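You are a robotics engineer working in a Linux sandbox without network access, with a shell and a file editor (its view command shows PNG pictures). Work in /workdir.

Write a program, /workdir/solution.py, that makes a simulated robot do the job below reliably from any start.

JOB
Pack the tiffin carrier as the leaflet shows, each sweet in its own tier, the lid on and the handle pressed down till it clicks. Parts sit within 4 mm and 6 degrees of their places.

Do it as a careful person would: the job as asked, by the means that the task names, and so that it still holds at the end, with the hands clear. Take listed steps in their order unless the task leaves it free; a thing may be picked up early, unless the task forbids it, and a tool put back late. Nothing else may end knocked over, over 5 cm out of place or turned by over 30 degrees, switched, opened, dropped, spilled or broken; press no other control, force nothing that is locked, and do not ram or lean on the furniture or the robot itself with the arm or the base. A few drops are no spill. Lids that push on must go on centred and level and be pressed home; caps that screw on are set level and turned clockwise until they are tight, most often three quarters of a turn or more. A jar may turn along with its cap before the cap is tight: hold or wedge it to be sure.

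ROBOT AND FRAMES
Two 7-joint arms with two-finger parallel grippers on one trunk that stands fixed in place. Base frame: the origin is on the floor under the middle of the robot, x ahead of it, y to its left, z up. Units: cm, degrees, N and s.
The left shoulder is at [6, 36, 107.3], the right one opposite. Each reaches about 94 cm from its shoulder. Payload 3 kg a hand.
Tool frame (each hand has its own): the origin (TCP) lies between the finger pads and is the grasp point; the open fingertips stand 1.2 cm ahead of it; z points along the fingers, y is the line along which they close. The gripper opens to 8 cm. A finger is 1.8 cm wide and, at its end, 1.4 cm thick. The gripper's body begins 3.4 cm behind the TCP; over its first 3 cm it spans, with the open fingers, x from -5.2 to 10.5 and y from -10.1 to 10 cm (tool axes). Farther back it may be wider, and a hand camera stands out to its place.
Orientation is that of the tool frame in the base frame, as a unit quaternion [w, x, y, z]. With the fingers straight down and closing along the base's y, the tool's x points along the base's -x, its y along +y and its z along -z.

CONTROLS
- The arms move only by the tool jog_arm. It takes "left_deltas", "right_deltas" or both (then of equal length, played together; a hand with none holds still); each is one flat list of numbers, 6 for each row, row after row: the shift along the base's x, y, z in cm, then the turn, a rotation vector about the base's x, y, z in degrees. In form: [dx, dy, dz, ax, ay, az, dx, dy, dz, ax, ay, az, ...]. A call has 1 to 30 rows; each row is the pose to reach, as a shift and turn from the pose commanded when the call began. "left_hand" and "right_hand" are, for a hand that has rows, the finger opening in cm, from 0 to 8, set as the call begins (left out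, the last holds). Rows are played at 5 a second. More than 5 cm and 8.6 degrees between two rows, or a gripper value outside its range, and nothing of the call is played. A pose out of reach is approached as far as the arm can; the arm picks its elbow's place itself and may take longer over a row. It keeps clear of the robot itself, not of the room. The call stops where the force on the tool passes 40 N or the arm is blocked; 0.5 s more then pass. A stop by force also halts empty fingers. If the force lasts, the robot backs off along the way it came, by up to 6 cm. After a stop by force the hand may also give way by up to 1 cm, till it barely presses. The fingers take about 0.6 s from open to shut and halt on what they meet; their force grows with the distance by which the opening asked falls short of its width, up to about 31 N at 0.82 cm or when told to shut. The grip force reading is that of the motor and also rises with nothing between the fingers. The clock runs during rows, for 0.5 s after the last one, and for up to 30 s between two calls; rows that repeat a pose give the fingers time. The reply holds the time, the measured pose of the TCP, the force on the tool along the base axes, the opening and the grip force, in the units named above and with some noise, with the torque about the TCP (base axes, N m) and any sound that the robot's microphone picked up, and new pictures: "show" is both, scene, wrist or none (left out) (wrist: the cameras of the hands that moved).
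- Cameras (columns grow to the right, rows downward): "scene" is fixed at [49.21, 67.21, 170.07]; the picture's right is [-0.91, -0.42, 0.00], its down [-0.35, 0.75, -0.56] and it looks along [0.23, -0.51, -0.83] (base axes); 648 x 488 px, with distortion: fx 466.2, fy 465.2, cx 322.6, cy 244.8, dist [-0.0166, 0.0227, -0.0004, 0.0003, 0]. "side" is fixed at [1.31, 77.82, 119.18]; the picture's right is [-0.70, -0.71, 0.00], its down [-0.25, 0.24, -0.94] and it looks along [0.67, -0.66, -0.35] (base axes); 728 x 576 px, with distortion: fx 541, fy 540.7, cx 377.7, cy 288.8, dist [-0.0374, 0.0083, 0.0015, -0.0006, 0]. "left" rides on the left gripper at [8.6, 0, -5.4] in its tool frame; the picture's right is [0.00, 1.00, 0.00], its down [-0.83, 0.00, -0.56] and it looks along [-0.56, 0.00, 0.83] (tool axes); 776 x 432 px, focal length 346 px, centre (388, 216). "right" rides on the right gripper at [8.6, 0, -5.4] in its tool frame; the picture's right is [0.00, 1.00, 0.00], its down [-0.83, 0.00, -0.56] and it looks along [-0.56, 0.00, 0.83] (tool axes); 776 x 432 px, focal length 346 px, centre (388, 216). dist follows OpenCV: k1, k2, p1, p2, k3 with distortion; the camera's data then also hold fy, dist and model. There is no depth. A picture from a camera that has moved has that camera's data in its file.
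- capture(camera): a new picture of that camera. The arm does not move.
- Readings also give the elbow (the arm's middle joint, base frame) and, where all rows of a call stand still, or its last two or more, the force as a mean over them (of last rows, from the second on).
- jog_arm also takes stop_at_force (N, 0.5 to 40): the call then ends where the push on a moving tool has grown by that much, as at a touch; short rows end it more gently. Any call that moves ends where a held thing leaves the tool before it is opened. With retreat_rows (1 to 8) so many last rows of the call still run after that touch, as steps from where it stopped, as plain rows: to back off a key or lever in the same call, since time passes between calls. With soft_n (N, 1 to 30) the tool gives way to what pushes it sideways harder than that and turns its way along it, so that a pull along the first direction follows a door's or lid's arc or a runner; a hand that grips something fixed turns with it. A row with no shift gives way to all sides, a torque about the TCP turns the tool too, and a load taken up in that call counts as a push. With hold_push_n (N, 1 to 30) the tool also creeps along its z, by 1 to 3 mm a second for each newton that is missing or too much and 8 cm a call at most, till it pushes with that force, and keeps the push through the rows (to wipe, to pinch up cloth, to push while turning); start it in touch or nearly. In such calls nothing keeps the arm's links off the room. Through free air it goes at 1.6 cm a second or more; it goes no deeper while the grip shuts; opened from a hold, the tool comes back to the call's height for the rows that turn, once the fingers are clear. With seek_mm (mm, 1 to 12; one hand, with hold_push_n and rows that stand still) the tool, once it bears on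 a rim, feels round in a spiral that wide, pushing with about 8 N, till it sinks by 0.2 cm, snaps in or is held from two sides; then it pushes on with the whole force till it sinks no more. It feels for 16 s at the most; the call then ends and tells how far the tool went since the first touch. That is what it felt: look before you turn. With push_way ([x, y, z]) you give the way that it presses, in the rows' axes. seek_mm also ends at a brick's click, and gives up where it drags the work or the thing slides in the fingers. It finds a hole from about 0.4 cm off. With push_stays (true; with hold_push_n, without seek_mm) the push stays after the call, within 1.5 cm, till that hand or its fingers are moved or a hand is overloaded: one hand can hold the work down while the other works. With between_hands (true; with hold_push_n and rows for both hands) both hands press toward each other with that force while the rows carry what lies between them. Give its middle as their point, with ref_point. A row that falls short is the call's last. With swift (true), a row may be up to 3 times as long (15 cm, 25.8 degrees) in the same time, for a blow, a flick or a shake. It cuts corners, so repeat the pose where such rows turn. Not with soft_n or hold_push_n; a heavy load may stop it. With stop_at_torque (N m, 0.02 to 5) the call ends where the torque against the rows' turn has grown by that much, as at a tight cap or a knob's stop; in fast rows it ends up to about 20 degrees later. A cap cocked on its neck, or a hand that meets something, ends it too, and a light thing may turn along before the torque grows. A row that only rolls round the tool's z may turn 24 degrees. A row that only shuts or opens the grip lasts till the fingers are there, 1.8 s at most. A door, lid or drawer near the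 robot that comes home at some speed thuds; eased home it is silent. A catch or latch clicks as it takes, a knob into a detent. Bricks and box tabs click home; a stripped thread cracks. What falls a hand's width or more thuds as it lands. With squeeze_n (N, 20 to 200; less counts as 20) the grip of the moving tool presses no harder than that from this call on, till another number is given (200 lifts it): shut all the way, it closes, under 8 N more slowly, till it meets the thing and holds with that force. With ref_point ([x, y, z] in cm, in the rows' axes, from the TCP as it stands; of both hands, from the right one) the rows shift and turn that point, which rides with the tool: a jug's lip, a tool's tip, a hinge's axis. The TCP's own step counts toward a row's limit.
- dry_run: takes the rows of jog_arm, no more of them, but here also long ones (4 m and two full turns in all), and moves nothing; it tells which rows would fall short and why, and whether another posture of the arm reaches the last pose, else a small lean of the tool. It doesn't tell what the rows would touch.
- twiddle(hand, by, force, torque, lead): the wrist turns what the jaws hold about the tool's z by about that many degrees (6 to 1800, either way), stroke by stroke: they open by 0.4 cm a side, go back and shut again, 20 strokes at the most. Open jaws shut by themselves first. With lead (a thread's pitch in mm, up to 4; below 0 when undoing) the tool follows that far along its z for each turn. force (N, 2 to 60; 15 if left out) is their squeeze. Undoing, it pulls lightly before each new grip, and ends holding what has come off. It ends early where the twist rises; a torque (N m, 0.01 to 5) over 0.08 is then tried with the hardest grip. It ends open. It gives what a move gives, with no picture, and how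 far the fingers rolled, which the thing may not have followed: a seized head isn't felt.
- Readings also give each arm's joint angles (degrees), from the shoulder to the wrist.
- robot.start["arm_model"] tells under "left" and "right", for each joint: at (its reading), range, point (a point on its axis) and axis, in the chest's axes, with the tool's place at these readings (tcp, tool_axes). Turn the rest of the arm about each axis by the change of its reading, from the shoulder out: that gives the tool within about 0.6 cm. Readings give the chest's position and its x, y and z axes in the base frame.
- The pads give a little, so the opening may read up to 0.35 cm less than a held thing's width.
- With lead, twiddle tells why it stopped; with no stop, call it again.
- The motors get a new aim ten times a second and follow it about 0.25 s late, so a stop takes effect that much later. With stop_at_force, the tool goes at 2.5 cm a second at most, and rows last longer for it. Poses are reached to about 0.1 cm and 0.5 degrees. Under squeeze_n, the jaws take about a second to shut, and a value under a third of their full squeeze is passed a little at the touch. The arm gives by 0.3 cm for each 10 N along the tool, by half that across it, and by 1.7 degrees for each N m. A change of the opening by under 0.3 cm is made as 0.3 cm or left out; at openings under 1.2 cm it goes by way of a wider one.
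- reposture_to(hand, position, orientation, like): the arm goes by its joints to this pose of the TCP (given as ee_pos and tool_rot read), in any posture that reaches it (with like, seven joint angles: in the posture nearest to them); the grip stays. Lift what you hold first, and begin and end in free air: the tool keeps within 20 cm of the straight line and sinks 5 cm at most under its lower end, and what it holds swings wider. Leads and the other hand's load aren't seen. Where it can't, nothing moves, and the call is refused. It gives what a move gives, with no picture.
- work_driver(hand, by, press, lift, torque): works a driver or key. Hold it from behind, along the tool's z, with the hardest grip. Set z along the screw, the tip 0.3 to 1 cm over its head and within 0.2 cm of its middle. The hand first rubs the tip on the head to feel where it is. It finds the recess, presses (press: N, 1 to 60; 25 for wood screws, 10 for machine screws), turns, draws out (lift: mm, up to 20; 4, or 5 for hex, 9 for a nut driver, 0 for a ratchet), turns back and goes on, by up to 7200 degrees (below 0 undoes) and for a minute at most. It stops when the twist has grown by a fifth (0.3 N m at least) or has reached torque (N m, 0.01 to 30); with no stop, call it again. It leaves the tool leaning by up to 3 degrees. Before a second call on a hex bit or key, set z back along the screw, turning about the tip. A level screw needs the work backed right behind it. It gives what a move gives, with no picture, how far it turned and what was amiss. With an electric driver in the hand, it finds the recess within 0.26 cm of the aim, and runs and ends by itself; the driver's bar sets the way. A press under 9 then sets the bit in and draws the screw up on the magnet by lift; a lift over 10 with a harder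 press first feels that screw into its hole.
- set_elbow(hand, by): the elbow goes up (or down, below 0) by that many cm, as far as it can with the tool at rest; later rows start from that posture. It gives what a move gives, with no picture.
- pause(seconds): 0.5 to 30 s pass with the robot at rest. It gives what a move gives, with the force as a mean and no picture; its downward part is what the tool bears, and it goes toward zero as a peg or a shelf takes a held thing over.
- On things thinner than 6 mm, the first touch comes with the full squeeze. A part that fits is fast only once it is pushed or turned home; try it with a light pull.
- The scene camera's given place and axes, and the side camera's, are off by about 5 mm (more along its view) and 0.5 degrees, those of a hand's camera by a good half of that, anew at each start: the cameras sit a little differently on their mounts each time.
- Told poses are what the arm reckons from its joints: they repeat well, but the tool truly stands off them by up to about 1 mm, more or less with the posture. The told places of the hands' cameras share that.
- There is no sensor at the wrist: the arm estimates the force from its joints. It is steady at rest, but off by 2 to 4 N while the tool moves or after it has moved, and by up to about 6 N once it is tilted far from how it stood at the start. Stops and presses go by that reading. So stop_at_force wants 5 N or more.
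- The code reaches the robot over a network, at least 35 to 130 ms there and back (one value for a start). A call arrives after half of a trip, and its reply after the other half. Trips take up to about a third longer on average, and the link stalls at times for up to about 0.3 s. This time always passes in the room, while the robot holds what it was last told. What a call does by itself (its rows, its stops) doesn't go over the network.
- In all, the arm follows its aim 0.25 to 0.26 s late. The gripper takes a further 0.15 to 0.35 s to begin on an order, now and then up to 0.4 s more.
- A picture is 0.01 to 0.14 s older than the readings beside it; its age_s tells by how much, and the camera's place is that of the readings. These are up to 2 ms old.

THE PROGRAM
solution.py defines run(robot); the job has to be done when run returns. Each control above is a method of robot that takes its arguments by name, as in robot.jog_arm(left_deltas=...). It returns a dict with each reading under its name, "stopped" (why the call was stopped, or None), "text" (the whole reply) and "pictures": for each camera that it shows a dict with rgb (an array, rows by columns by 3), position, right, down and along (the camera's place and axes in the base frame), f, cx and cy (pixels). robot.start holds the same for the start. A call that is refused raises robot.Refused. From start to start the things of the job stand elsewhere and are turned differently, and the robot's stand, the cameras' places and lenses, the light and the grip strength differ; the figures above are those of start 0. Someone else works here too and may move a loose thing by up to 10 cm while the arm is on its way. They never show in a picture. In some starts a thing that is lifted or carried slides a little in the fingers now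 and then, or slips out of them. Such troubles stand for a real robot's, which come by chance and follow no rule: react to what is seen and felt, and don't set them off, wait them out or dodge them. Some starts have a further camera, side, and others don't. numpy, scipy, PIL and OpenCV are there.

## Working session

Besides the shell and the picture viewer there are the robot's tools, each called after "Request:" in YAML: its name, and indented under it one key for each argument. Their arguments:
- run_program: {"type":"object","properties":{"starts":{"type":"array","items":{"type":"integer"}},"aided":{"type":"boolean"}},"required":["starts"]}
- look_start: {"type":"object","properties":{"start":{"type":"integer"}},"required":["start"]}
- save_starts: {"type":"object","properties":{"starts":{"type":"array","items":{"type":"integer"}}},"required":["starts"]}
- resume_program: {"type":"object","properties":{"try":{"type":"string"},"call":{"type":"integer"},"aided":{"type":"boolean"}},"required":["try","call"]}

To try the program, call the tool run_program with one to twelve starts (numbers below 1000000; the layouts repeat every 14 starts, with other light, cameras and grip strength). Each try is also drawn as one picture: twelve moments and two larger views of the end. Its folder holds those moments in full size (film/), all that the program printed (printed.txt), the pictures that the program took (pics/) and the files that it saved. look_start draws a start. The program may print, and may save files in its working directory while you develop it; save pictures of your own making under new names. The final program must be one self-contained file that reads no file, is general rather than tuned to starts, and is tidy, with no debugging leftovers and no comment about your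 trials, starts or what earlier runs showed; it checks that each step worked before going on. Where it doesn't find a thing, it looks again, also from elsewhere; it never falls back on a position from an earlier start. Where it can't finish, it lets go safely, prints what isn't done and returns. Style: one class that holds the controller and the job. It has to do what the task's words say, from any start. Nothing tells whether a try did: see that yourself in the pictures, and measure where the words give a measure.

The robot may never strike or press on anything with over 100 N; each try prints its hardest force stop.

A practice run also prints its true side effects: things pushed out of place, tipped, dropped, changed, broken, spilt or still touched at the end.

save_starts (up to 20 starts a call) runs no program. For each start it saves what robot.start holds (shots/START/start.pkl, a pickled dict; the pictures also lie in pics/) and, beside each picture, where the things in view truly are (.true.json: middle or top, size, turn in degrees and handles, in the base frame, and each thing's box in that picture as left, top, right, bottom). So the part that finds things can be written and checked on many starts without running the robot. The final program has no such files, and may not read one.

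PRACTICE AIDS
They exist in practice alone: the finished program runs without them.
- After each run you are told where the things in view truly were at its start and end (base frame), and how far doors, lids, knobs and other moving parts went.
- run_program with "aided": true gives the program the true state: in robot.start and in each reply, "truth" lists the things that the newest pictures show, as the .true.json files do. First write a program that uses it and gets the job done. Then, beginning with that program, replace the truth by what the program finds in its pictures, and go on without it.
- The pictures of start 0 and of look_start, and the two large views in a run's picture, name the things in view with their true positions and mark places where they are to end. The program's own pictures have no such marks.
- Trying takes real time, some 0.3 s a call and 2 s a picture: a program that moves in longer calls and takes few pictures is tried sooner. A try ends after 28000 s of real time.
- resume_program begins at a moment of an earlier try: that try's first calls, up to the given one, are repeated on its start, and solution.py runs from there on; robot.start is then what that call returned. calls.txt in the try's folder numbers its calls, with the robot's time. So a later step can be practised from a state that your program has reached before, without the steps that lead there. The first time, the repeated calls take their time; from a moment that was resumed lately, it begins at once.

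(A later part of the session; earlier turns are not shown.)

View /tmp/scene0.png

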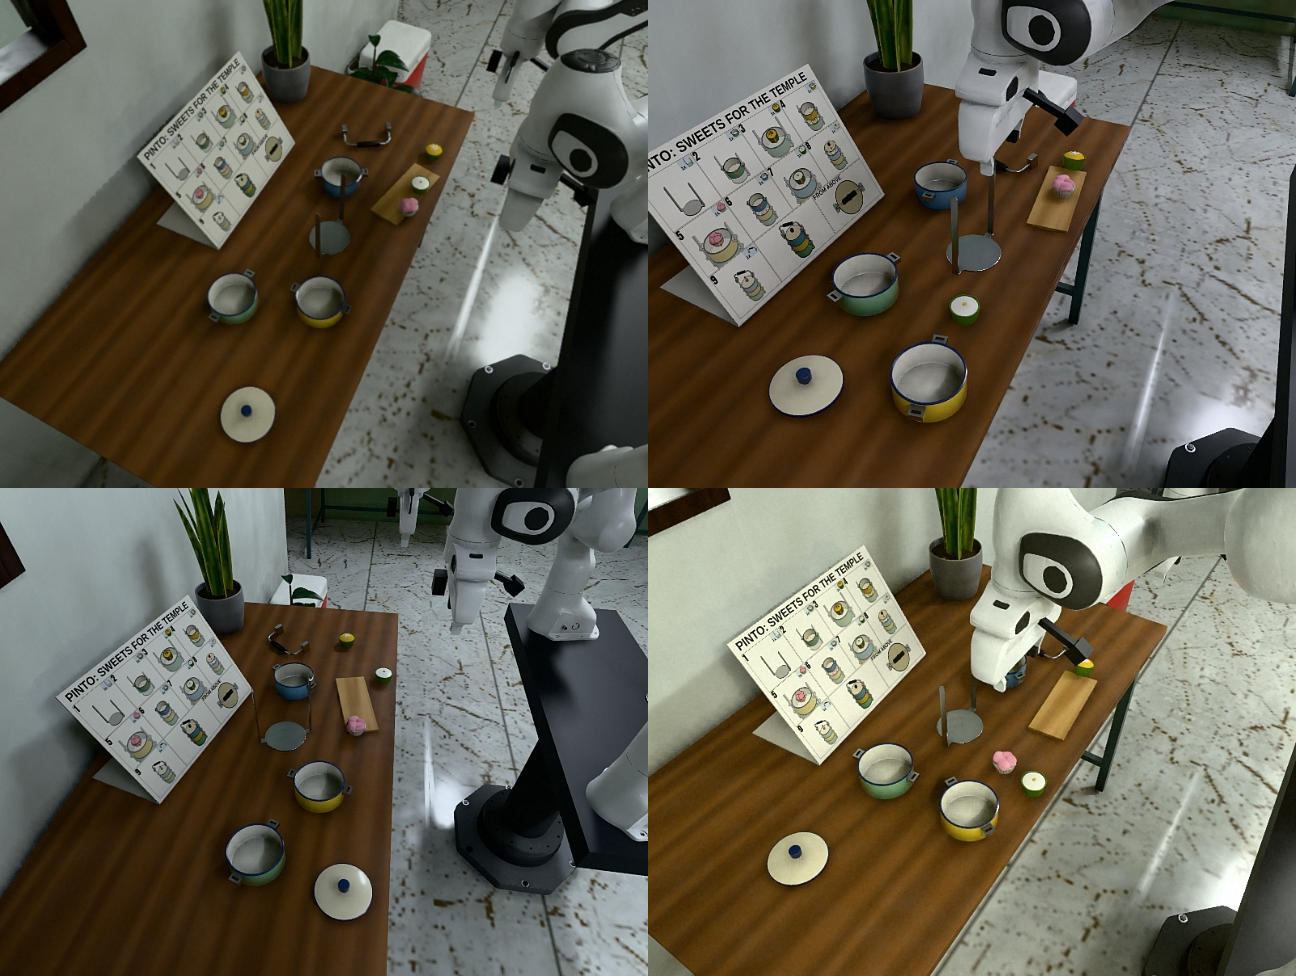

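View /tmp/scene1.png

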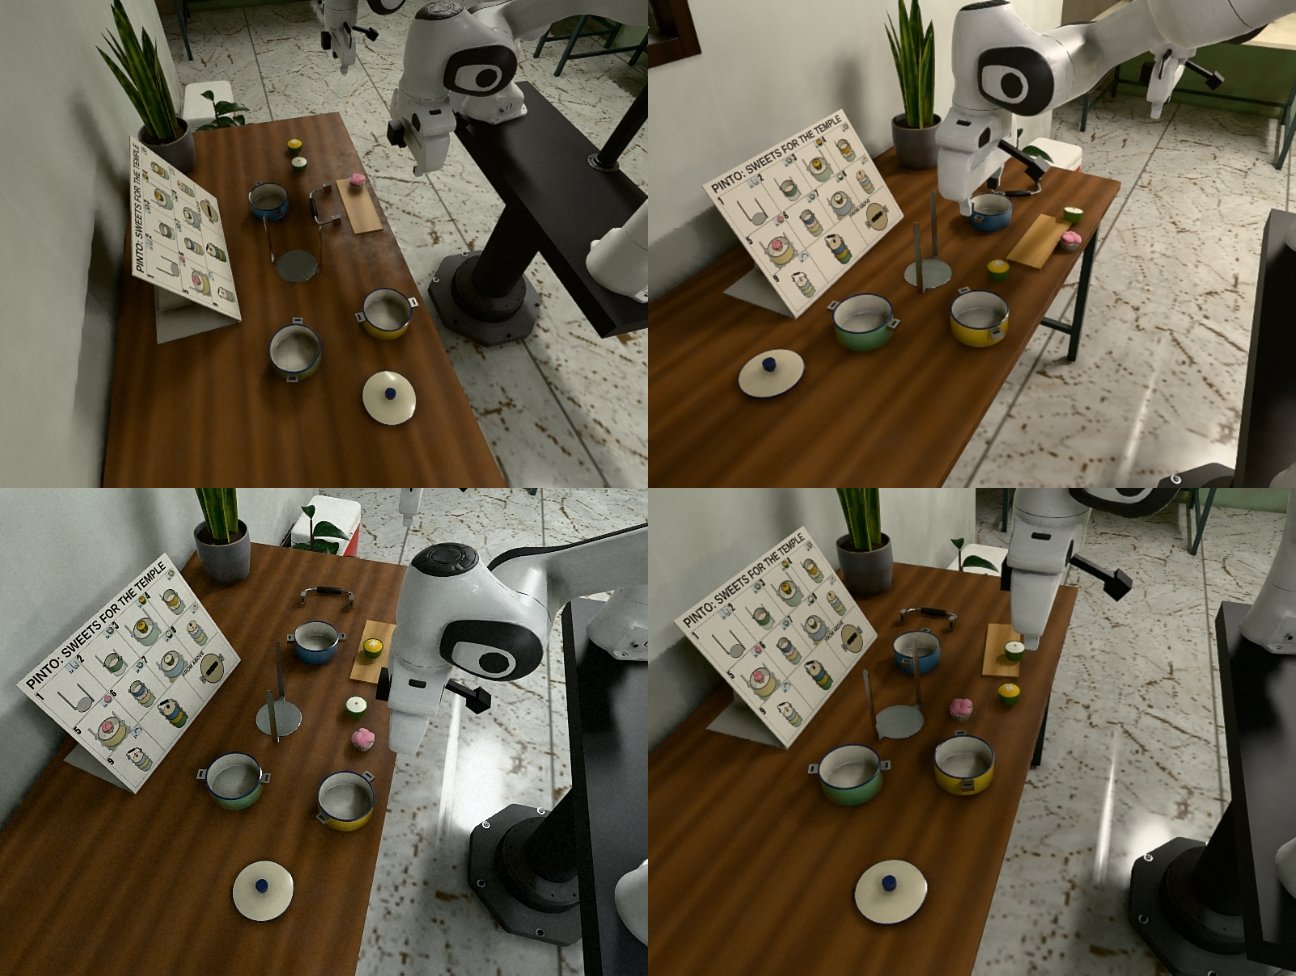

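View /tmp/scene2.png

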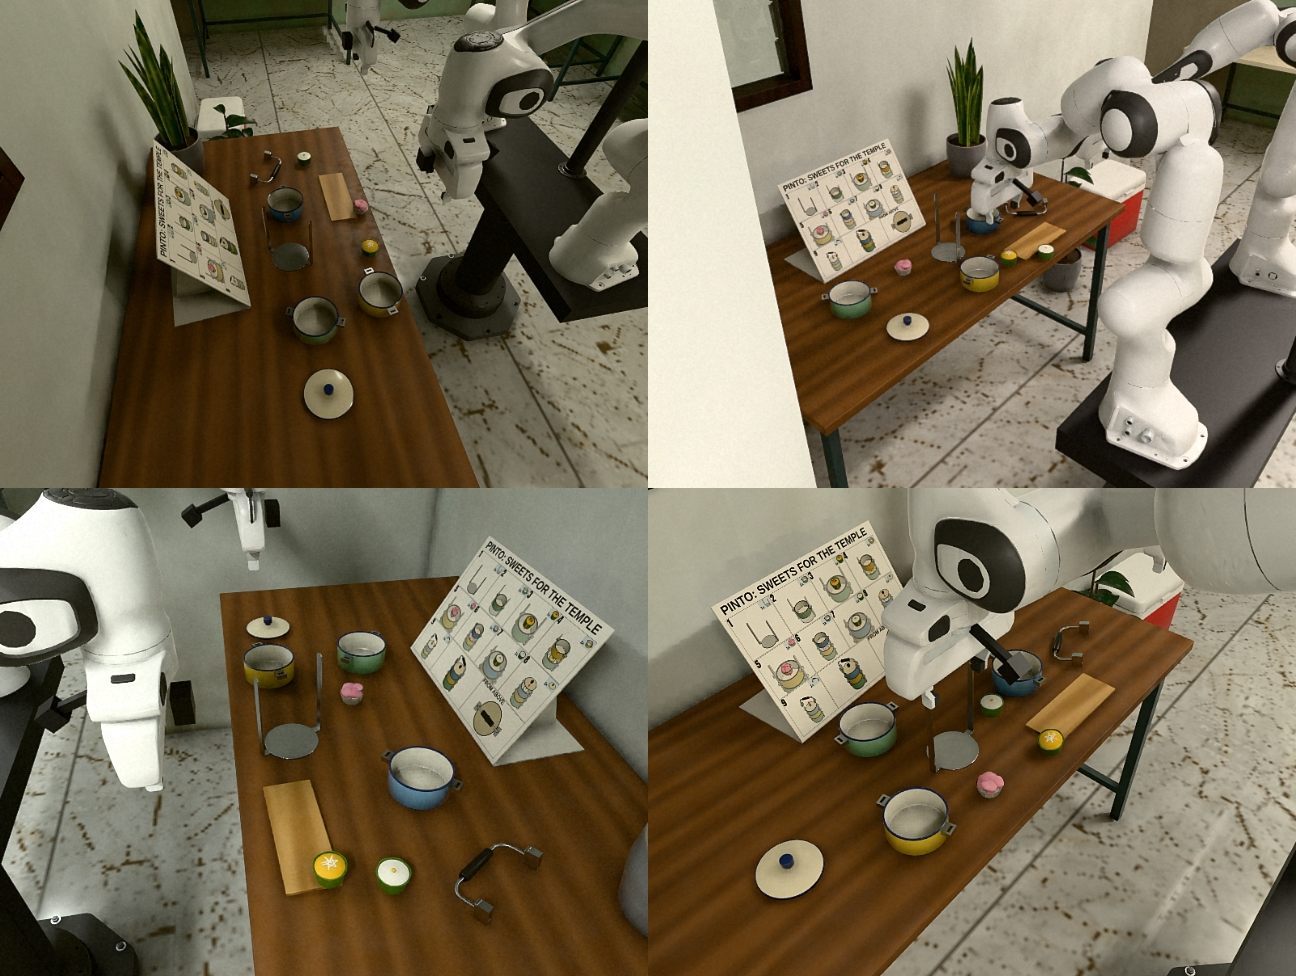

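```bash
mkdir -p /workdir/dev; cd /workdir; cat > dev/base.py <<'EOF'
import numpy as np, cv2, pickle
from scipy.spatial.transform import Rotation as Rot
def quat2R(q): return Rot.from_quat([q[1],q[2],q[3],q[0]]).as_matrix()
def R2quat(R):
    x,y,z,w=Rot.from_matrix(R).as_quat(); return [float(w),float(x),float(y),float(z)]
def rv(v): return Rot.from_rotvec(np.radians(np.array(v,float))).as_matrix()
def unit(v): v=np.array(v,float); return v/np.linalg.norm(v)
DOWN=np.diag([-1.,1,-1])
CAMP=np.array([8.6,0,-5.4]); CAMR=np.array([[0,1,0],[-.8263,0,-.5632],[-.5632,0,.8263]]).T
def lookpose(eye,target,down):
    z=unit(np.array(target,float)-eye); x=unit(np.cross(down,z)); y=np.cross(z,x)
    R=np.array([x,y,z]).T@CAMR.T
    R=Rot.from_matrix(R).as_matrix()
    return np.array(eye,float)-R@CAMP,R
class Dev:
    def __init__(s,robot):
        s.r=robot; s.last=robot.start; s.cmd={h:(np.array(robot.start[h+'_ee_pos']),quat2R(robot.start[h+'_tool_rot'])) for h in('left','right')}
    def pose(s,h): return np.array(s.last[h+'_ee_pos']),quat2R(s.last[h+'_tool_rot'])
    def move(s,h,p,R=None,step=4.5,ang=8,w=None,hold=1,**kw):
        p0,R0=s.cmd[h]; p=np.array(p,float); R=R0 if R is None else R
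        v=np.degrees(Rot.from_matrix(R@R0.T).as_rotvec())
        n=max(1,int(np.ceil(max(np.linalg.norm(p-p0)/step,np.linalg.norm(v)/ang))))
        if n+hold>30:
            s.move(h,(p+p0)/2,rv(v/2)@R0,step,ang,w,0,**kw); return s.move(h,p,R,step,ang,w,hold,**kw)
        rows=[np.r_[(p-p0)*k/n,v*k/n] for k in list(range(1,n+1))+[n]*hold]
        a={h+'_deltas':[float(x) for x in np.ravel(rows)]}
        if w is not None: a[h+'_hand']=w
        s.last=s.r.jog_arm(**a,**kw)
        pm,Rm=s.pose(h)
        e=np.linalg.norm(pm-p); ea=np.degrees(Rot.from_matrix(Rm@R.T).magnitude())
        s.cmd[h]=(p,R) if (e<.3 and ea<1.5 and not s.last['stopped']) else (pm,Rm)
        print('move',h,np.round(p,1),'err %.2f %.2f'%(e,ea),s.last['stopped'],s.last[h+'_joint angles'],'F',s.last[h+'_contact_force'],'w',s.last[h+'_width'],s.last[h+'_gripper_force'])
        return s.last
    def snap(s,cam,name):
        r=s.r.capture(camera=cam); p=r['pictures'][cam]
        pickle.dump(r,open(name+'.pkl','wb'))
        return p
EOF
cat dev/base.py > solution.py; cat >> solution.py <<'EOF'
def run(robot):
    d=Dev(robot)
    def look(h,eye,t,name,down=(1,0,.5)):
        d.move(h,*lookpose(np.array(eye,float),t,np.array(down,float))); d.snap(h,name)
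    look('left',[72,5,108],[103,5,86],'leaf1')
    print(d.last['text'])
    look('left',[80,14,103],[103,14,88],'leaf2')
    look('left',[80,-2,103],[103,-2,88],'leaf3')
    look('left',[62,4,104],[76.3,4,84],'frame1')
    look('left',[62,22,100],[70,22.8,75],'tier0')
    look('left',[58,22,90],[70,22.8,75],'tier1')
    look('left',[58,36,88],[70,22.8,75],'tier2',(1,-1,.5))
    look('left',[58,51,86],[72.7,51,73],'lid1')
    look('right',[70,-33.6,90],[81.3,-33.6,73],'handle1')
    look('right',[72,-22,92],[81.3,-33.6,73],'handle2',(1,-1,.5))
    look('right',[72,-45,86],[81.3,-33.6,73],'handle3',(1,1,.5))
    look('right',[48,-35,84],[61.5,-35.6,73],'sweet1')
    look('right',[48,-17,84],[61,-17,73],'sweet2')
    print(robot.dry_run(right_deltas=[60,0,0,0,0,0]))
EOF
```

```text
(no output)
```

Request:
run_program:
  starts: [0]
  aided: true

```text
start 0: the program ran to its end; ended at 27 s after 27 calls; force stops 0; side effects: none; picture: runs/002_start0/film.png
truly, at the start (base frame, cm): tiffin frame middle [76.3, 3.9, 80.7], turned -92.0 degrees; green tiffin tier middle [88.2, 30.6, 74.6], turned -96.0 degrees; palm cake middle [61.5, -35.6, 73.6], turned 131.0 degrees; yellow tiffin tier middle [69.9, 22.8, 74.6], turned -180.0 degrees; cotton cake middle [61.1, -12.4, 74.4], turned 113.0 degrees; blue tiffin tier middle [81.3, -14.1, 74.6], turned -152.0 degrees; coconut custard middle [60.8, -21.0, 74.4], turned 173.0 degrees; tiffin lid middle [72.7, 51.1, 73.8], turned -52.0 degrees; tiffin handle middle [81.3, -33.6, 73.3], turned -150.0 degrees; sweets board middle [63.6, -18.4, 72.4], turned -104.0 degrees
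truly, at the end (base frame, cm): tiffin frame middle [76.3, 3.9, 80.7], turned -92.0 degrees; green tiffin tier middle [88.2, 30.6, 74.6], turned -96.0 degrees; palm cake middle [61.5, -35.6, 73.6], turned 131.0 degrees; yellow tiffin tier middle [69.9, 22.8, 74.6], turned -180.0 degrees; cotton cake middle [61.1, -12.4, 74.4], turned 113.0 degrees; blue tiffin tier middle [81.3, -14.1, 74.6], turned -152.0 degrees; coconut custard middle [60.8, -21.0, 74.4], turned 173.0 degrees; tiffin lid middle [72.7, 51.1, 73.8], turned -52.0 degrees; tiffin handle middle [81.3, -33.6, 73.3], turned -150.0 degrees; sweets board middle [63.6, -18.4, 72.4], turned -104.0 degrees
5.5] F [-1.9, -0.2, -0.7] w 8.0 0.0
move left [67.7 51.  82.9] err 0.04 0.46 None [-13.4, 31.6, 0.1, 118.1, 10.9, 16.7, -23.0] F [-0.6, 0.2, -0.2] w 8.0 0.1
move right [ 78.5 -33.6  84.5] err 0.04 0.25 None [1.0, 47.3, 1.2, 81.1, -1.0, 52.5, 2.4] F [0.0, 1.1, 0.4] w 8.0 0.2
move right [ 77.9 -28.7  87.2] err 0.08 0.45 None [14.3, 44.6, -9.6, 82.4, 2.2, 54.1, 52.5] F [0.6, -0.6, -0.1] w 8.0 0.0
move right [ 78.4 -37.8  82.9] err 0.06 0.33 None [-19.9, 48.2, 19.8, 88.2, -0.4, 40.5, -52.9] F [1.8, -0.2, 0.0] w 8.0 0.1
move right [ 57.8 -35.3  81.3] err 0.08 0.29 None [11.0, 22.2, -8.3, 143.1, 5.3, -1.6, -0.7] F [-0.3, 0.0, 0.8] w 8.0 0.1
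move right [ 57.7 -17.   81.1] err 0.06 0.16 None [39.8, 26.5, -16.8, 135.3, 7.8, 5.3, 17.9] F [0.9, -2.2, 0.4] w 8.0 0.0
{'stopped': None, 'text': 'right hand would fall short: row 1 (row 1: the arm is stretched; short by 28.6 cm and 0.0 degrees; no clear posture reaches the last pose from here)', 'right hand would fall short': 'row 1 (row 1: the arm is stretched; short by 28.6 cm and 0.0 degrees; no clear posture reaches the last pose from here)', 'truth': [{'name': 'tiffin frame', 'centre': [76.3, 3.9, 80.7], 'size': [13.5, 10.4, 17.5], 'yaw': -92.0, 'tilt': 0, 'foot_top_z': [72.0, 89.5]}, {'name': 'green tiffin tier', 'centre': [88.2, 30.6, 74.6], 'size': [14.5, 11.1, 5.2], 'yaw': -96.0, 'tilt': 0, 'foot_top_z': [72.0, 77.2]}, {'name': 'palm cake', 'centre': [61.5, -35.6, 73.6], 'size': [5.0, 5.0, 3.3], 'yaw': 131.0, 'tilt': 0, 'foot_top_z': [72.0, 75.3]}, {'name': 'yellow tiffin tier', 'centre': [69.9, 22.8, 74.6], 'size': [14.5, 11.1, 5.2], 'yaw': -180.0, 'tilt': 0, 'foot_top_z': [72.0, 77.2]}, {'name': 'cotton cake', 'centre': [61.1, -12.4, 74.4], 'size': [5.0, 5.0, 3.3], 'yaw': 113.0, 'tilt': 0, 'foot_top_z': [72.8, 76.1]}, {'name': 'blue tiffin tier', 'centre': [81.3, -14.1, 74.6], 'size': [14.5, 11.1, 5.2], 'yaw': -152.0, 'tilt': 0, 'foot_top_z': [72.0, 77.2]}, {'name': 'coconut custard', 'centre': [60.8, -21.0, 74.4], 'size': [5.0, 5.0, 3.3], 'yaw': 173.0, 'tilt': 0, 'foot_top_z': [72.8, 76.1]}, {'name': 'tiffin lid', 'centre': [72.7, 51.1, 73.8], 'size': [11.0, 11.0, 3.6], 'yaw': -52.0, 'tilt': 0, 'foot_top_z': [72.0, 75.6]}, {'name': 'tiffin handle', 'centre': [81.3, -33.6, 73.3], 'size': [14.5, 3.0, 7.5], 'yaw': -150.0, 'tilt': 98, 'foot_top_z': [71.3, 75.3]}, {'name': 'sweets board', 'centre': [63.6, -18.4, 72.4], 'size': [22.0, 8.4, 0.8], 'yaw': -104.0, 'tilt':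 0, 'foot_top_z': [72.0, 72.8]}], 'pictures': {}}
```

```bash
cd /workdir; ls runs/002_start0 runs/002_start0/*; cat runs/002_start0/printed.txt | cut -c1-220 | head -40; cat runs/002_start0/calls.txt | head -5 | cut -c1-300
```

```text
runs/002_start0/calls.txt
runs/002_start0/film.png
runs/002_start0/frame1.pkl
runs/002_start0/handle1.pkl
runs/002_start0/handle2.pkl
runs/002_start0/handle3.pkl
runs/002_start0/leaf1.pkl
runs/002_start0/leaf2.pkl
runs/002_start0/leaf3.pkl
runs/002_start0/lid1.pkl
runs/002_start0/printed.txt
runs/002_start0/solution.py
runs/002_start0/sweet1.pkl
runs/002_start0/sweet2.pkl
runs/002_start0/tier0.pkl
runs/002_start0/tier1.pkl
runs/002_start0/tier2.pkl

runs/002_start0:
calls.txt
film
film.png
frame1.pkl
handle1.pkl
handle2.pkl
handle3.pkl
leaf1.pkl
leaf2.pkl
leaf3.pkl
lid1.pkl
pics
printed.txt
solution.py
sweet1.pkl
sweet2.pkl
tier0.pkl
tier1.pkl
tier2.pkl

runs/002_start0/film:
00_0s.png
01_0s.png
02_5s.png
03_5s.png
04_11s.png
05_11s.png
06_18s.png
07_18s.png
08_23s.png
09_23s.png
10_27s.png
11_27s.png

runs/002_start0/pics:
000_left.json
000_left.png
000_right.json
000_right.png
000_scene.json
000_scene.png
000_side.json
000_side.png
002_left.json
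002_left.png
004_left.json
004_left.png
007_left.json
007_left.png
009_left.json
009_left.png
011_left.json
011_left.png
014_left.json
014_left.png
016_left.json
016_left.png
018_left.json
018_left.png
021_right.json
021_right.png
023_right.json
023_right.png
026_right.json
026_right.png
028_right.json
028_right.png
030_right.json
030_right.png
move left [ 81.9   5.  105.9] err 0.04 0.18 None [22.6, 43.9, 1.8, 60.7, -11.1, 57.2, 28.2] F [-0.8, 0.1, 0.3] w 8.0 0.1
time_s: 2.9
left_ee_pos: [81.92, 5.0, 105.89]
left_tool_rot: [0.176, 0.001, 0.984, 0.001]
left_contact_force: [-0.8, 0.1, 0.3]
left_moment: [-0.08, -0.38, 0.16]
left_width: 8.0
left_gripper_force: 0.1
left_joint angles: [22.6, 43.9, 1.8, 60.7, -11.1, 57.2, 28.2]
left_elbow: [31.6, 25.11, 124.29]
right_ee_pos: [49.51, -35.36, 99.47]
right_tool_rot: [0.0, 0.0, 1.0, 0.0]
right_contact_force: [-1.0, 0.2, 0.4]
right_moment: [0.03, 0.01, -0.11]
right_width: 8.0
right_gripper_force: 0.0
right_joint angles: [-0.3, -13.3, 1.2, 145.6, 0.4, 47.6, 0.6]
right_elbow: [6.79, -35.8, 139.92]
left joints allow a turn about the tool's z of: [250.0, -100.0]
chest position: [-0.0, 0.0, 107.3]
chest axes: [[1.0, 0.0, 0.0], [0.0, 1.0, 0.0001], [0.0, -0.0001, 1.0]]
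move left [ 90.   14.  101.3] err 0.03 0.35 None [15.1, 63.4, 1.8, 34.0, -8.5, 61.2, 18.2] F [-1.6, -0.5, 1.3] w 8.0 0.1
move left [ 90.   -2.  101.3] err 14.52 0.16 None [16.6, 67.8, 0.9, 26.1, -7.9, 64.5, 18.7] F [0.2, -0.1, 0.6] w 8.0 0.1
move left [70.7  4.  98.8] err 0.06 0.12 None [26.5, 34.7, 0.0, 81.0, -0.7, 63.1, 26.8] F [0.0, 0.5, -0.1] w 8.0 0.0
move left [68.7 22.3 92.4] err 0.10 0.31 None [13.4, 34.8, -2.0, 88.0, 3.2, 73.6, 11.4] F [-0.3, -0.6, -1.9] w 8.0 0.1
move left [67.  22.4 85.3] err 0.07 0.16 None [17.4, 29.2, -4.5, 113.7, -2.1, 33.6, 16.5] F [-1.2, -0.2, 0.0] w 8.0 0.0
move left [64.8 28.8 85.8] err 0.10 0.26 None [-21.3, 25.4, 26.9, 127.4, 13.1, 17.1, -55.5] F [-1.9, -0.2, -0.7] w 8.0 0.0
move left [67.7 51.  82.9] err 0.04 0.46 None [-13.4, 31.6, 0.1, 118.1, 10.9, 16.7, -23.0] F [-0.6, 0.2, -0.2] w 8.0 0.1
move right [ 78.5 -33.6  84.5] err 0.04 0.25 None [1.0, 47.3, 1.2, 81.1, -1.0, 52.5, 2.4] F [0.0, 1.1, 0.4] w 8.0 0.2
move right [ 77.9 -28.7  87.2] err 0.08 0.45 None [14.3, 44.6, -9.6, 82.4, 2.2, 54.1, 52.5] F [0.6, -0.6, -0.1] w 8.0 0.0
move right [ 78.4 -37.8  82.9] err 0.06 0.33 None [-19.9, 48.2, 19.8, 88.2, -0.4, 40.5, -52.9] F [1.8, -0.2, 0.0] w 8.0 0.1
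move right [ 57.8 -35.3  81.3] err 0.08 0.29 None [11.0, 22.2, -8.3, 143.1, 5.3, -1.6, -0.7] F [-0.3, 0.0, 0.8] w 8.0 0.1
move right [ 57.7 -17.   81.1] err 0.06 0.16 None [39.8, 26.5, -16.8, 135.3, 7.8, 5.3, 17.9] F [0.9, -2.2, 0.4] w 8.0 0.0
{'stopped': None, 'text': 'right hand would fall short: row 1 (row 1: the arm is stretched; short by 28.6 cm and 0.0 degrees; no clear posture reaches the last pose from here)', 'right hand would fall short': 'row 1 (row
1 2.9 s jog_arm
2 3.1 s capture
3 4.5 s jog_arm
4 4.6 s capture
5 5.4 s jog_arm
```

```bash
cd /workdir; cat > dev/mont.py <<'EOF'
import sys,pickle,numpy as np
from PIL import Image
def load(f):
    if f.endswith('.pkl'):
        r=pickle.load(open(f,'rb')); return Image.fromarray(list(r['pictures'].values())[0]['rgb'])
    return Image.open(f).convert('RGB')
if __name__=='__main__':
    out,cols,sc,rot=sys.argv[1],int(sys.argv[2]),float(sys.argv[3]),int(sys.argv[4])
    ims=[load(f) for f in sys.argv[5:]]
    ims=[i.rotate(rot).resize((int(i.width*sc),int(i.height*sc)),Image.LANCZOS) for i in ims]
    w=max(i.width for i in ims);h=max(i.height for i in ims)
    M=Image.new('RGB',(cols*w,-(-len(ims)//cols)*h))
    for i,im in enumerate(ims): M.paste(im,((i%cols)*w,(i//cols)*h))
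    M.save(out)
EOF
R=runs/002_start0; python3 dev/mont.py /tmp/a.png 1 1.8 180 $R/leaf1.pkl $R/leaf2.pkl
```

```text
(no output)
```

View /tmp/a.png

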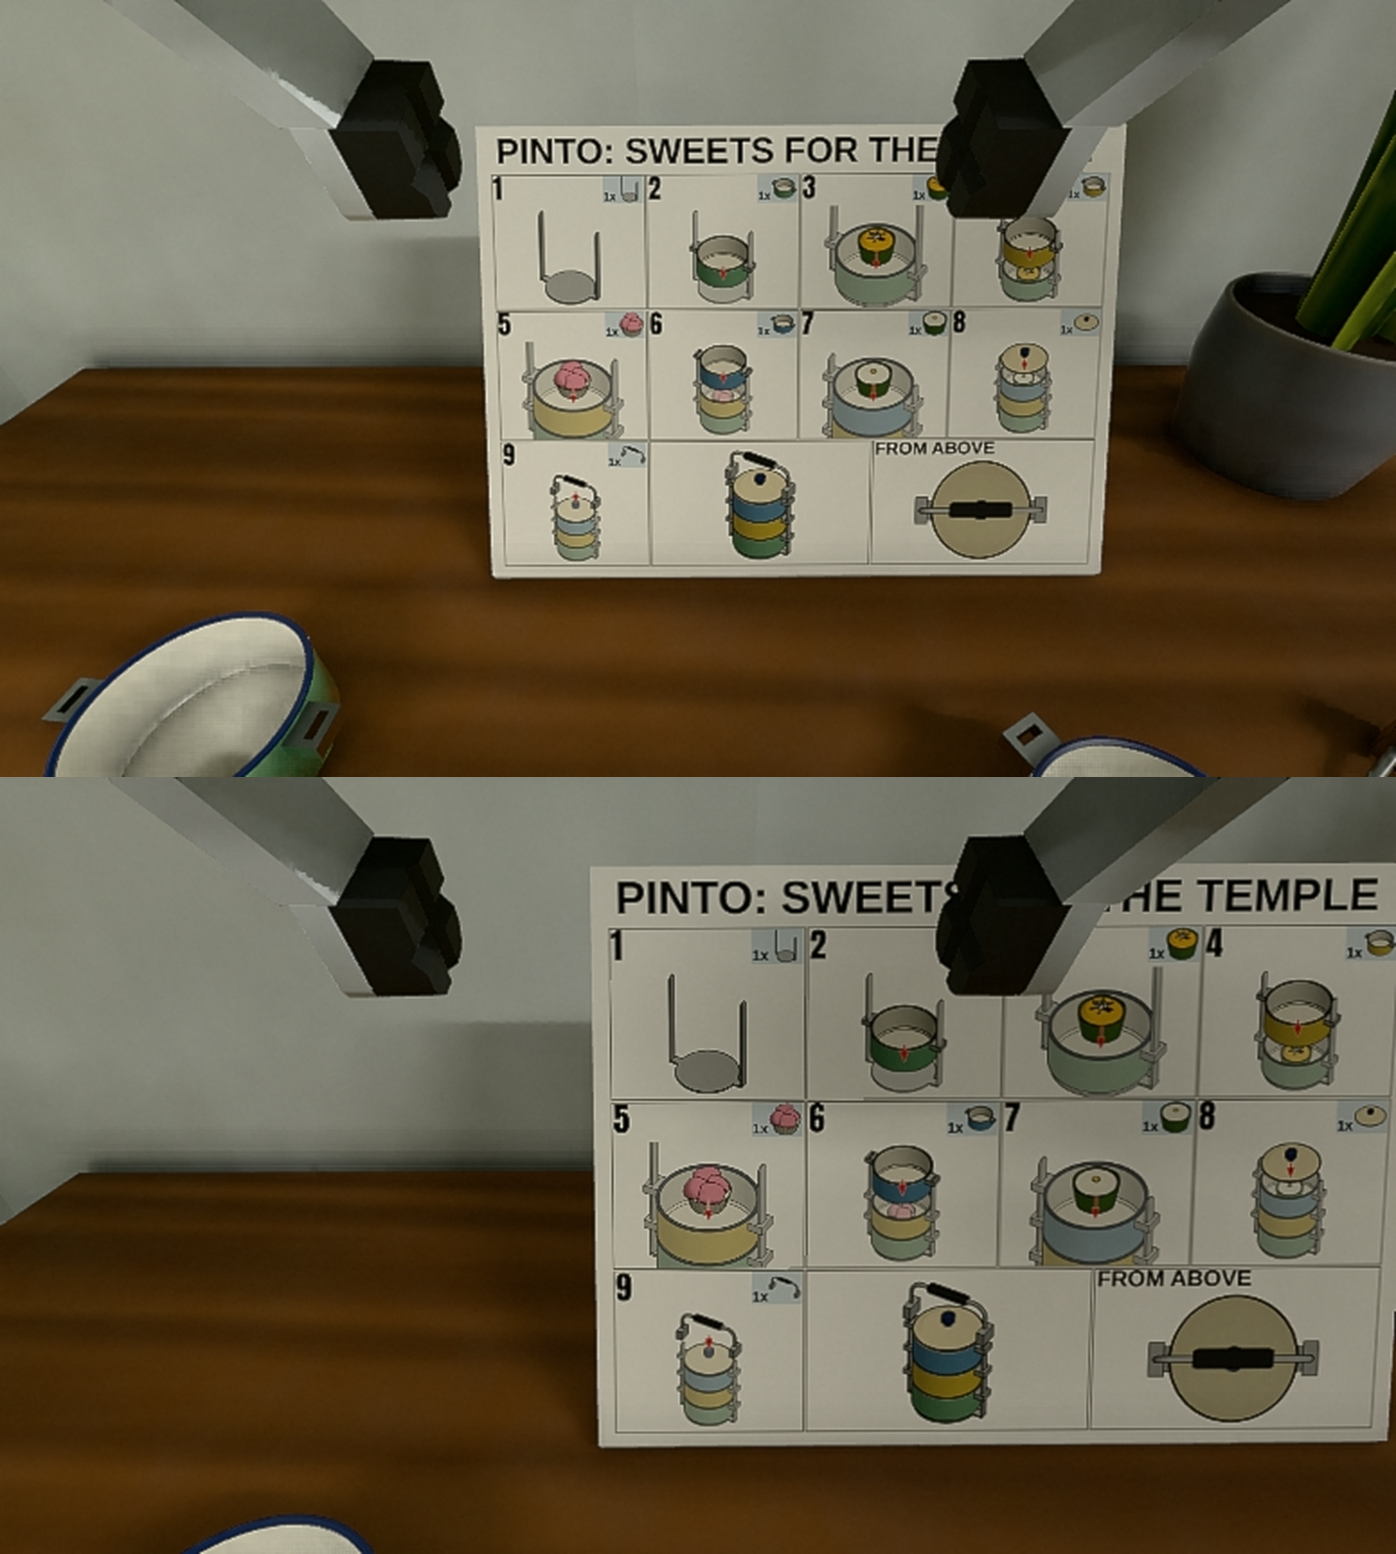

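```bash
cd /workdir; R=runs/002_start0; python3 dev/mont.py /tmp/a.png 2 1 180 $R/frame1.pkl $R/tier0.pkl $R/tier1.pkl $R/tier2.pkl $R/lid1.pkl $R/handle1.pkl;  python3 dev/mont.py /tmp/b.png 2 1 180 $R/handle2.pkl $R/handle3.pkl $R/sweet1.pkl $R/sweet2.pkl
```

```text
(no output)
```

View /tmp/a.png

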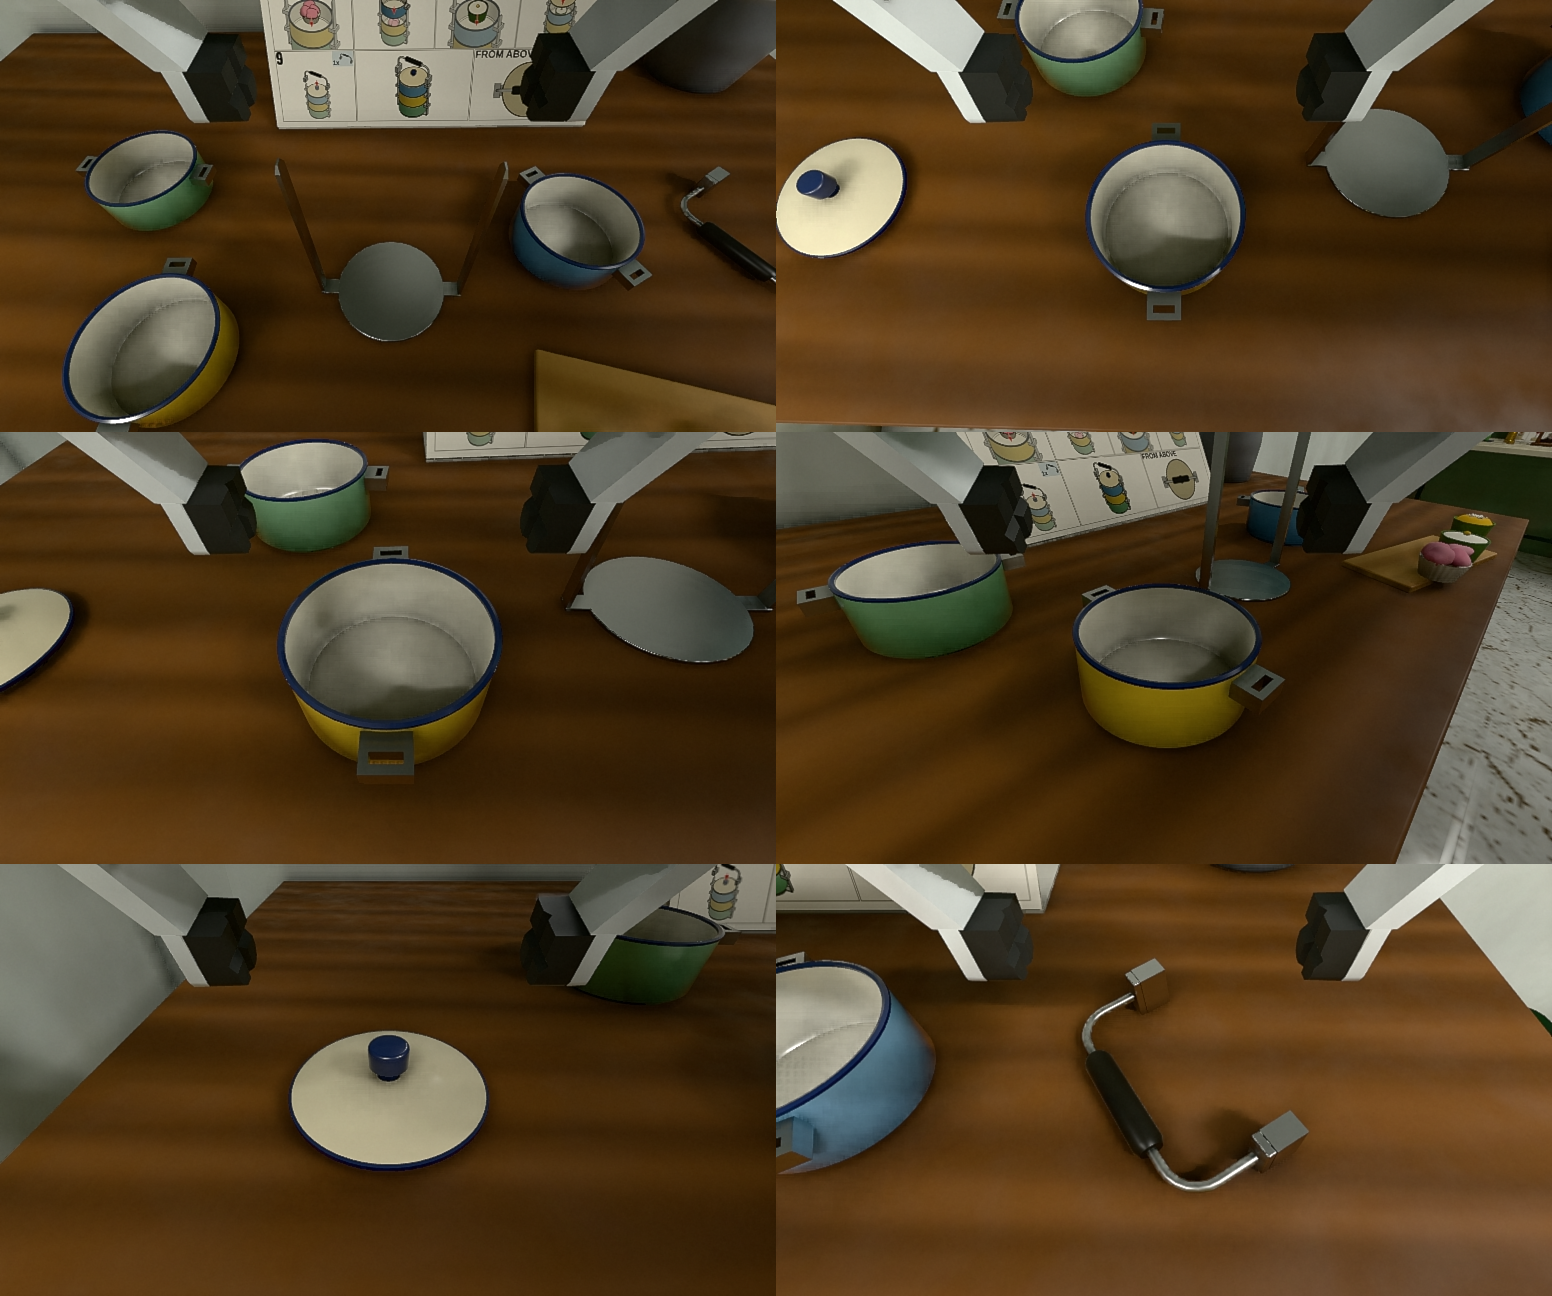

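View /tmp/b.png

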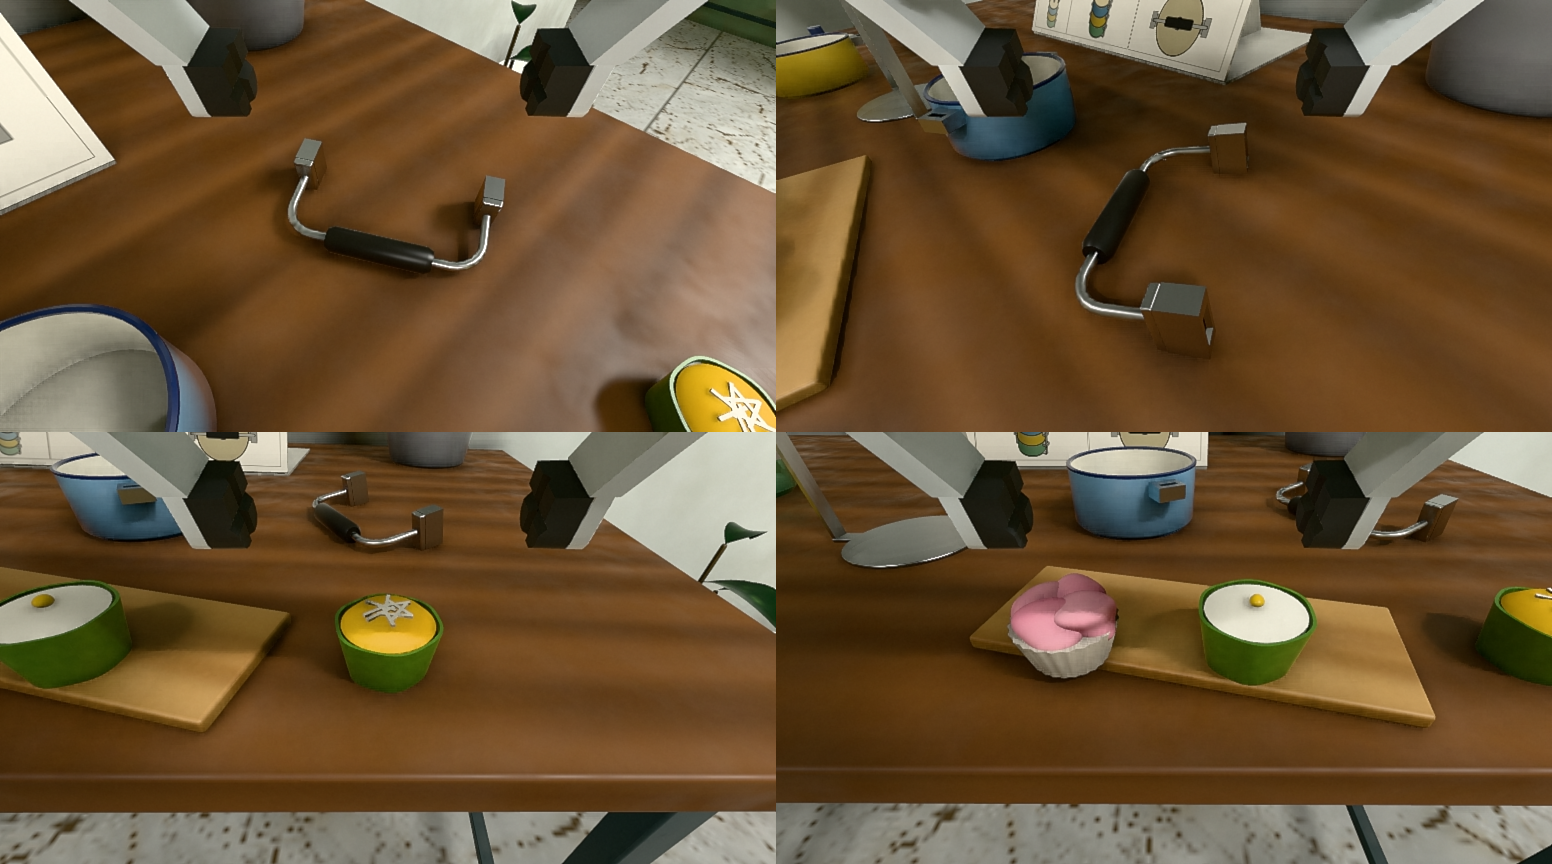

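```bash
cd /workdir; cat dev/base.py > solution.py; cat >> solution.py <<'EOF'
def run(robot):
    d=Dev(robot)
    def look(h,eye,t,name,down=(1,0,.5)):
        d.move(h,*lookpose(np.array(eye,float),t,np.array(down,float))); d.snap(h,name)
    # gripper views
    d.move('right',[62,-16,100],DOWN)
    look('left',[60,16,104],[60,-16,104],'grip1',(0,0,1))
    d.move('right',[62,-16,100],rv([0,0,90])@DOWN,w=4); d.snap('left','grip2')
    d.move('right',[62,-16,100],rv([0,0,0])@DOWN,w=4); d.snap('left','grip1b')
    d.move('right',[62,-16,100],rv([0,0,-90])@DOWN,w=4); d.snap('left','grip3')
    d.move('right',[62,-30,100],DOWN,w=8)
    d.move('left',[62,15,108],DOWN)
    # upright tips
    look('left',[66,10.4,96],[76.3,10.4,89],'tip1')
    look('left',[76.3,21,97],[76.3,10.4,89],'tip2',(0,-1,.5))
    look('left',[70,4,104],[76.3,4,89],'tip3')
    d.move('left',[62,15,108],DOWN)
    # lug from above
    look('left',[61,22.8,88],[65,22.8,76.5],'lug1')
    look('left',[53,22.8,81],[65,22.8,76.5],'lug2')
    d.move('left',[62,30,95],DOWN)
    look('left',[58,51,79],[72.7,51,75],'lid2')
    d.move('left',[62,40,95],DOWN)
    look('left',[70,39,81],[70,23,76],'lug3',(0,-1,.5))
    d.move('left',[62,40,100],DOWN)
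    d.move('right',[75,-40,92],rv([0,0,60])@DOWN)
    look('right',[89,-47,82],[82,-35.5,73.5],'sock1',(-.5,.866,.5))
    d.move('right',[75,-40,92],rv([0,0,60])@DOWN)
    look('right',[78,-35,90],[81.3,-33.6,73],'handle4',(1,0,.5))
EOF
```

```text
(no output)
```

Request:
run_program:
  starts: [0]

```text
start 0: the program ran to its end; ended at 58 s after 35 calls; force stops 0; side effects: none; picture: runs/003_start0/film.png
truly, at the start (base frame, cm): tiffin frame middle [76.3, 3.9, 80.7], turned -92.0 degrees; green tiffin tier middle [88.2, 30.6, 74.6], turned -96.0 degrees; palm cake middle [61.5, -35.6, 73.6], turned 131.0 degrees; yellow tiffin tier middle [69.9, 22.8, 74.6], turned -180.0 degrees; cotton cake middle [61.1, -12.4, 74.4], turned 113.0 degrees; blue tiffin tier middle [81.3, -14.1, 74.6], turned -152.0 degrees; coconut custard middle [60.8, -21.0, 74.4], turned 173.0 degrees; tiffin lid middle [72.7, 51.1, 73.8], turned -52.0 degrees; tiffin handle middle [81.3, -33.6, 73.3], turned -150.0 degrees; sweets board middle [63.6, -18.4, 72.4], turned -104.0 degrees
truly, at the end (base frame, cm): tiffin frame middle [76.3, 3.9, 80.7], turned -92.0 degrees; green tiffin tier middle [88.2, 30.6, 74.6], turned -96.0 degrees; palm cake middle [61.5, -35.6, 73.6], turned 131.0 degrees; yellow tiffin tier middle [69.9, 22.8, 74.6], turned -180.0 degrees; cotton cake middle [61.1, -12.4, 74.4], turned 113.0 degrees; blue tiffin tier middle [81.3, -14.1, 74.6], turned -152.0 degrees; coconut custard middle [60.8, -21.0, 74.4], turned 173.0 degrees; tiffin lid middle [72.7, 51.1, 73.8], turned -52.0 degrees; tiffin handle middle [81.3, -33.6, 73.3], turned -150.0 degrees; sweets board middle [63.6, -18.4, 72.4], turned -104.0 degrees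; snake plant middle [113.0, -43.0, 97.0], turned -90.0 degrees; leaflet middle [109.4, -1.6, 85.3], turned -90.0 degrees
.7 108.1] err 0.09 0.19 None [40.2, 7.2, -24.1, 118.2, 70.1, 60.9, -114.3] F [-3.1, -0.4, -1.4] w 8.0 0.0
move right [ 62. -16. 100.] err 0.06 0.23 None [1.5, 12.8, 19.1, 113.5, -5.3, 54.5, -66.8] F [0.0, -1.1, 1.4] w 4.0 0.0
move right [ 62. -16. 100.] err 0.07 0.11 None [9.6, 12.3, 10.5, 113.7, -2.6, 54.2, 21.5] F [-0.4, 0.5, 0.7] w 4.0 0.1
move right [ 62. -16. 100.] err 0.06 0.18 None [17.5, 12.1, 2.3, 113.7, -0.7, 54.1, 110.1] F [1.6, -0.5, 0.5] w 4.0 0.1
move right [ 62. -30. 100.] err 0.06 0.16 None [3.2, 7.1, 2.9, 120.6, -0.3, 52.4, 6.3] F [2.2, 2.1, 0.2] w 8.0 0.0
move left [ 62.  15. 108.] err 0.06 0.36 None [44.1, 9.0, -24.8, 106.7, 3.9, 65.3, 18.0] F [-1.3, -0.7, -1.1] w 8.0 0.0
move left [76.  10.4 94.1] err 0.09 0.27 None [42.4, 36.7, -24.6, 96.0, 10.9, 30.5, 16.1] F [-0.8, 0.4, -0.2] w 8.0 0.0
move left [76.3 11.1 94.6] err 0.08 0.26 None [9.5, 40.3, 8.6, 80.4, 15.0, 55.5, -82.5] F [-0.8, -0.2, -0.4] w 8.0 0.1
move left [77.4  4.  97. ] err 1.32 15.18 None [23.9, 69.6, -7.2, 21.8, 10.8, 95.4, 7.0] F [-0.5, -0.7, -0.9] w 8.0 0.0
move left [ 62.  15. 108.] err 0.17 0.26 None [27.7, 8.2, -7.6, 106.6, 1.4, 65.2, 19.7] F [-1.1, -1.0, -0.1] w 8.0 0.1
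move left [67.9 22.8 80.5] err 0.08 0.14 None [16.9, 43.1, -6.6, 93.4, 8.7, 59.0, 5.9] F [-2.0, -0.1, -1.1] w 8.0 0.0
move left [63.1 22.8 81.5] err 0.11 0.34 None [33.1, 33.8, -16.4, 135.9, 8.4, -22.0, 13.2] F [-0.6, 0.7, 0.3] w 8.0 0.0
move left [62. 30. 95.] err 0.11 0.26 None [23.9, 11.8, -18.2, 122.9, 5.3, 46.1, 2.4] F [-1.1, 0.9, 0.1] w 8.0 0.1
move left [68.  51.  80.5] err 0.10 0.38 None [-47.4, 46.9, 37.5, 124.8, 20.5, -24.2, -50.3] F [-1.0, -0.5, 0.3] w 8.0 0.1
move left [62. 40. 95.] err 0.12 0.28 None [12.1, 11.5, -16.5, 123.2, 4.7, 46.0, -7.5] F [-1.4, 0.3, -0.2] w 8.0 0.0
move left [70.  28.9 82.1] err 0.09 0.22 None [-13.4, 40.3, 13.6, 102.3, 41.4, 48.6, -123.6] F [-1.7, 0.3, -1.0] w 8.0 0.0
move left [ 62.  40. 100.] err 0.13 0.23 None [8.1, 6.8, -12.6, 121.1, 2.2, 52.3, -5.7] F [-0.7, -0.5, -0.8] w 8.0 0.1
move right [ 75. -40.  92.] err 0.06 0.11 None [-8.9, 34.2, 6.7, 92.5, -4.6, 53.6, -60.7] F [-0.6, -0.7, 0.9] w 8.0 0.0
move right [ 83.9 -38.4  80.5] err 2.22 9.34 None [-11.1, 79.9, 18.6, 25.5, -1.5, 86.9, -117.0] F [1.4, -0.3, 0.6] w 8.0 0.1
move right [ 75. -40.  92.] err 0.05 0.39 None [-8.2, 34.2, 6.0, 92.2, -4.4, 54.0, -60.5] F [0.4, -1.6, -0.9] w 8.0 0.0
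move right [ 83.8 -34.2  81.7] err 4.99 20.80 None [0.2, 75.2, -0.4, 26.9, -0.1, 93.9, -22.8] F [3.3, 0.9, 0.2] w 8.0 0.1
```

```bash
cd /workdir; R=runs/003_start0; python3 dev/mont.py /tmp/a.png 2 1 0 $R/grip1b.pkl $R/grip2.pkl $R/grip3.pkl $R/tip1.pkl $R/tip2.pkl $R/tip3.pkl;  python3 dev/mont.py /tmp/b.png 2 1 180 $R/lug1.pkl $R/lug2.pkl $R/lid2.pkl $R/lug3.pkl $R/sock1.pkl $R/handle4.pkl
```

```text
(no output)
```

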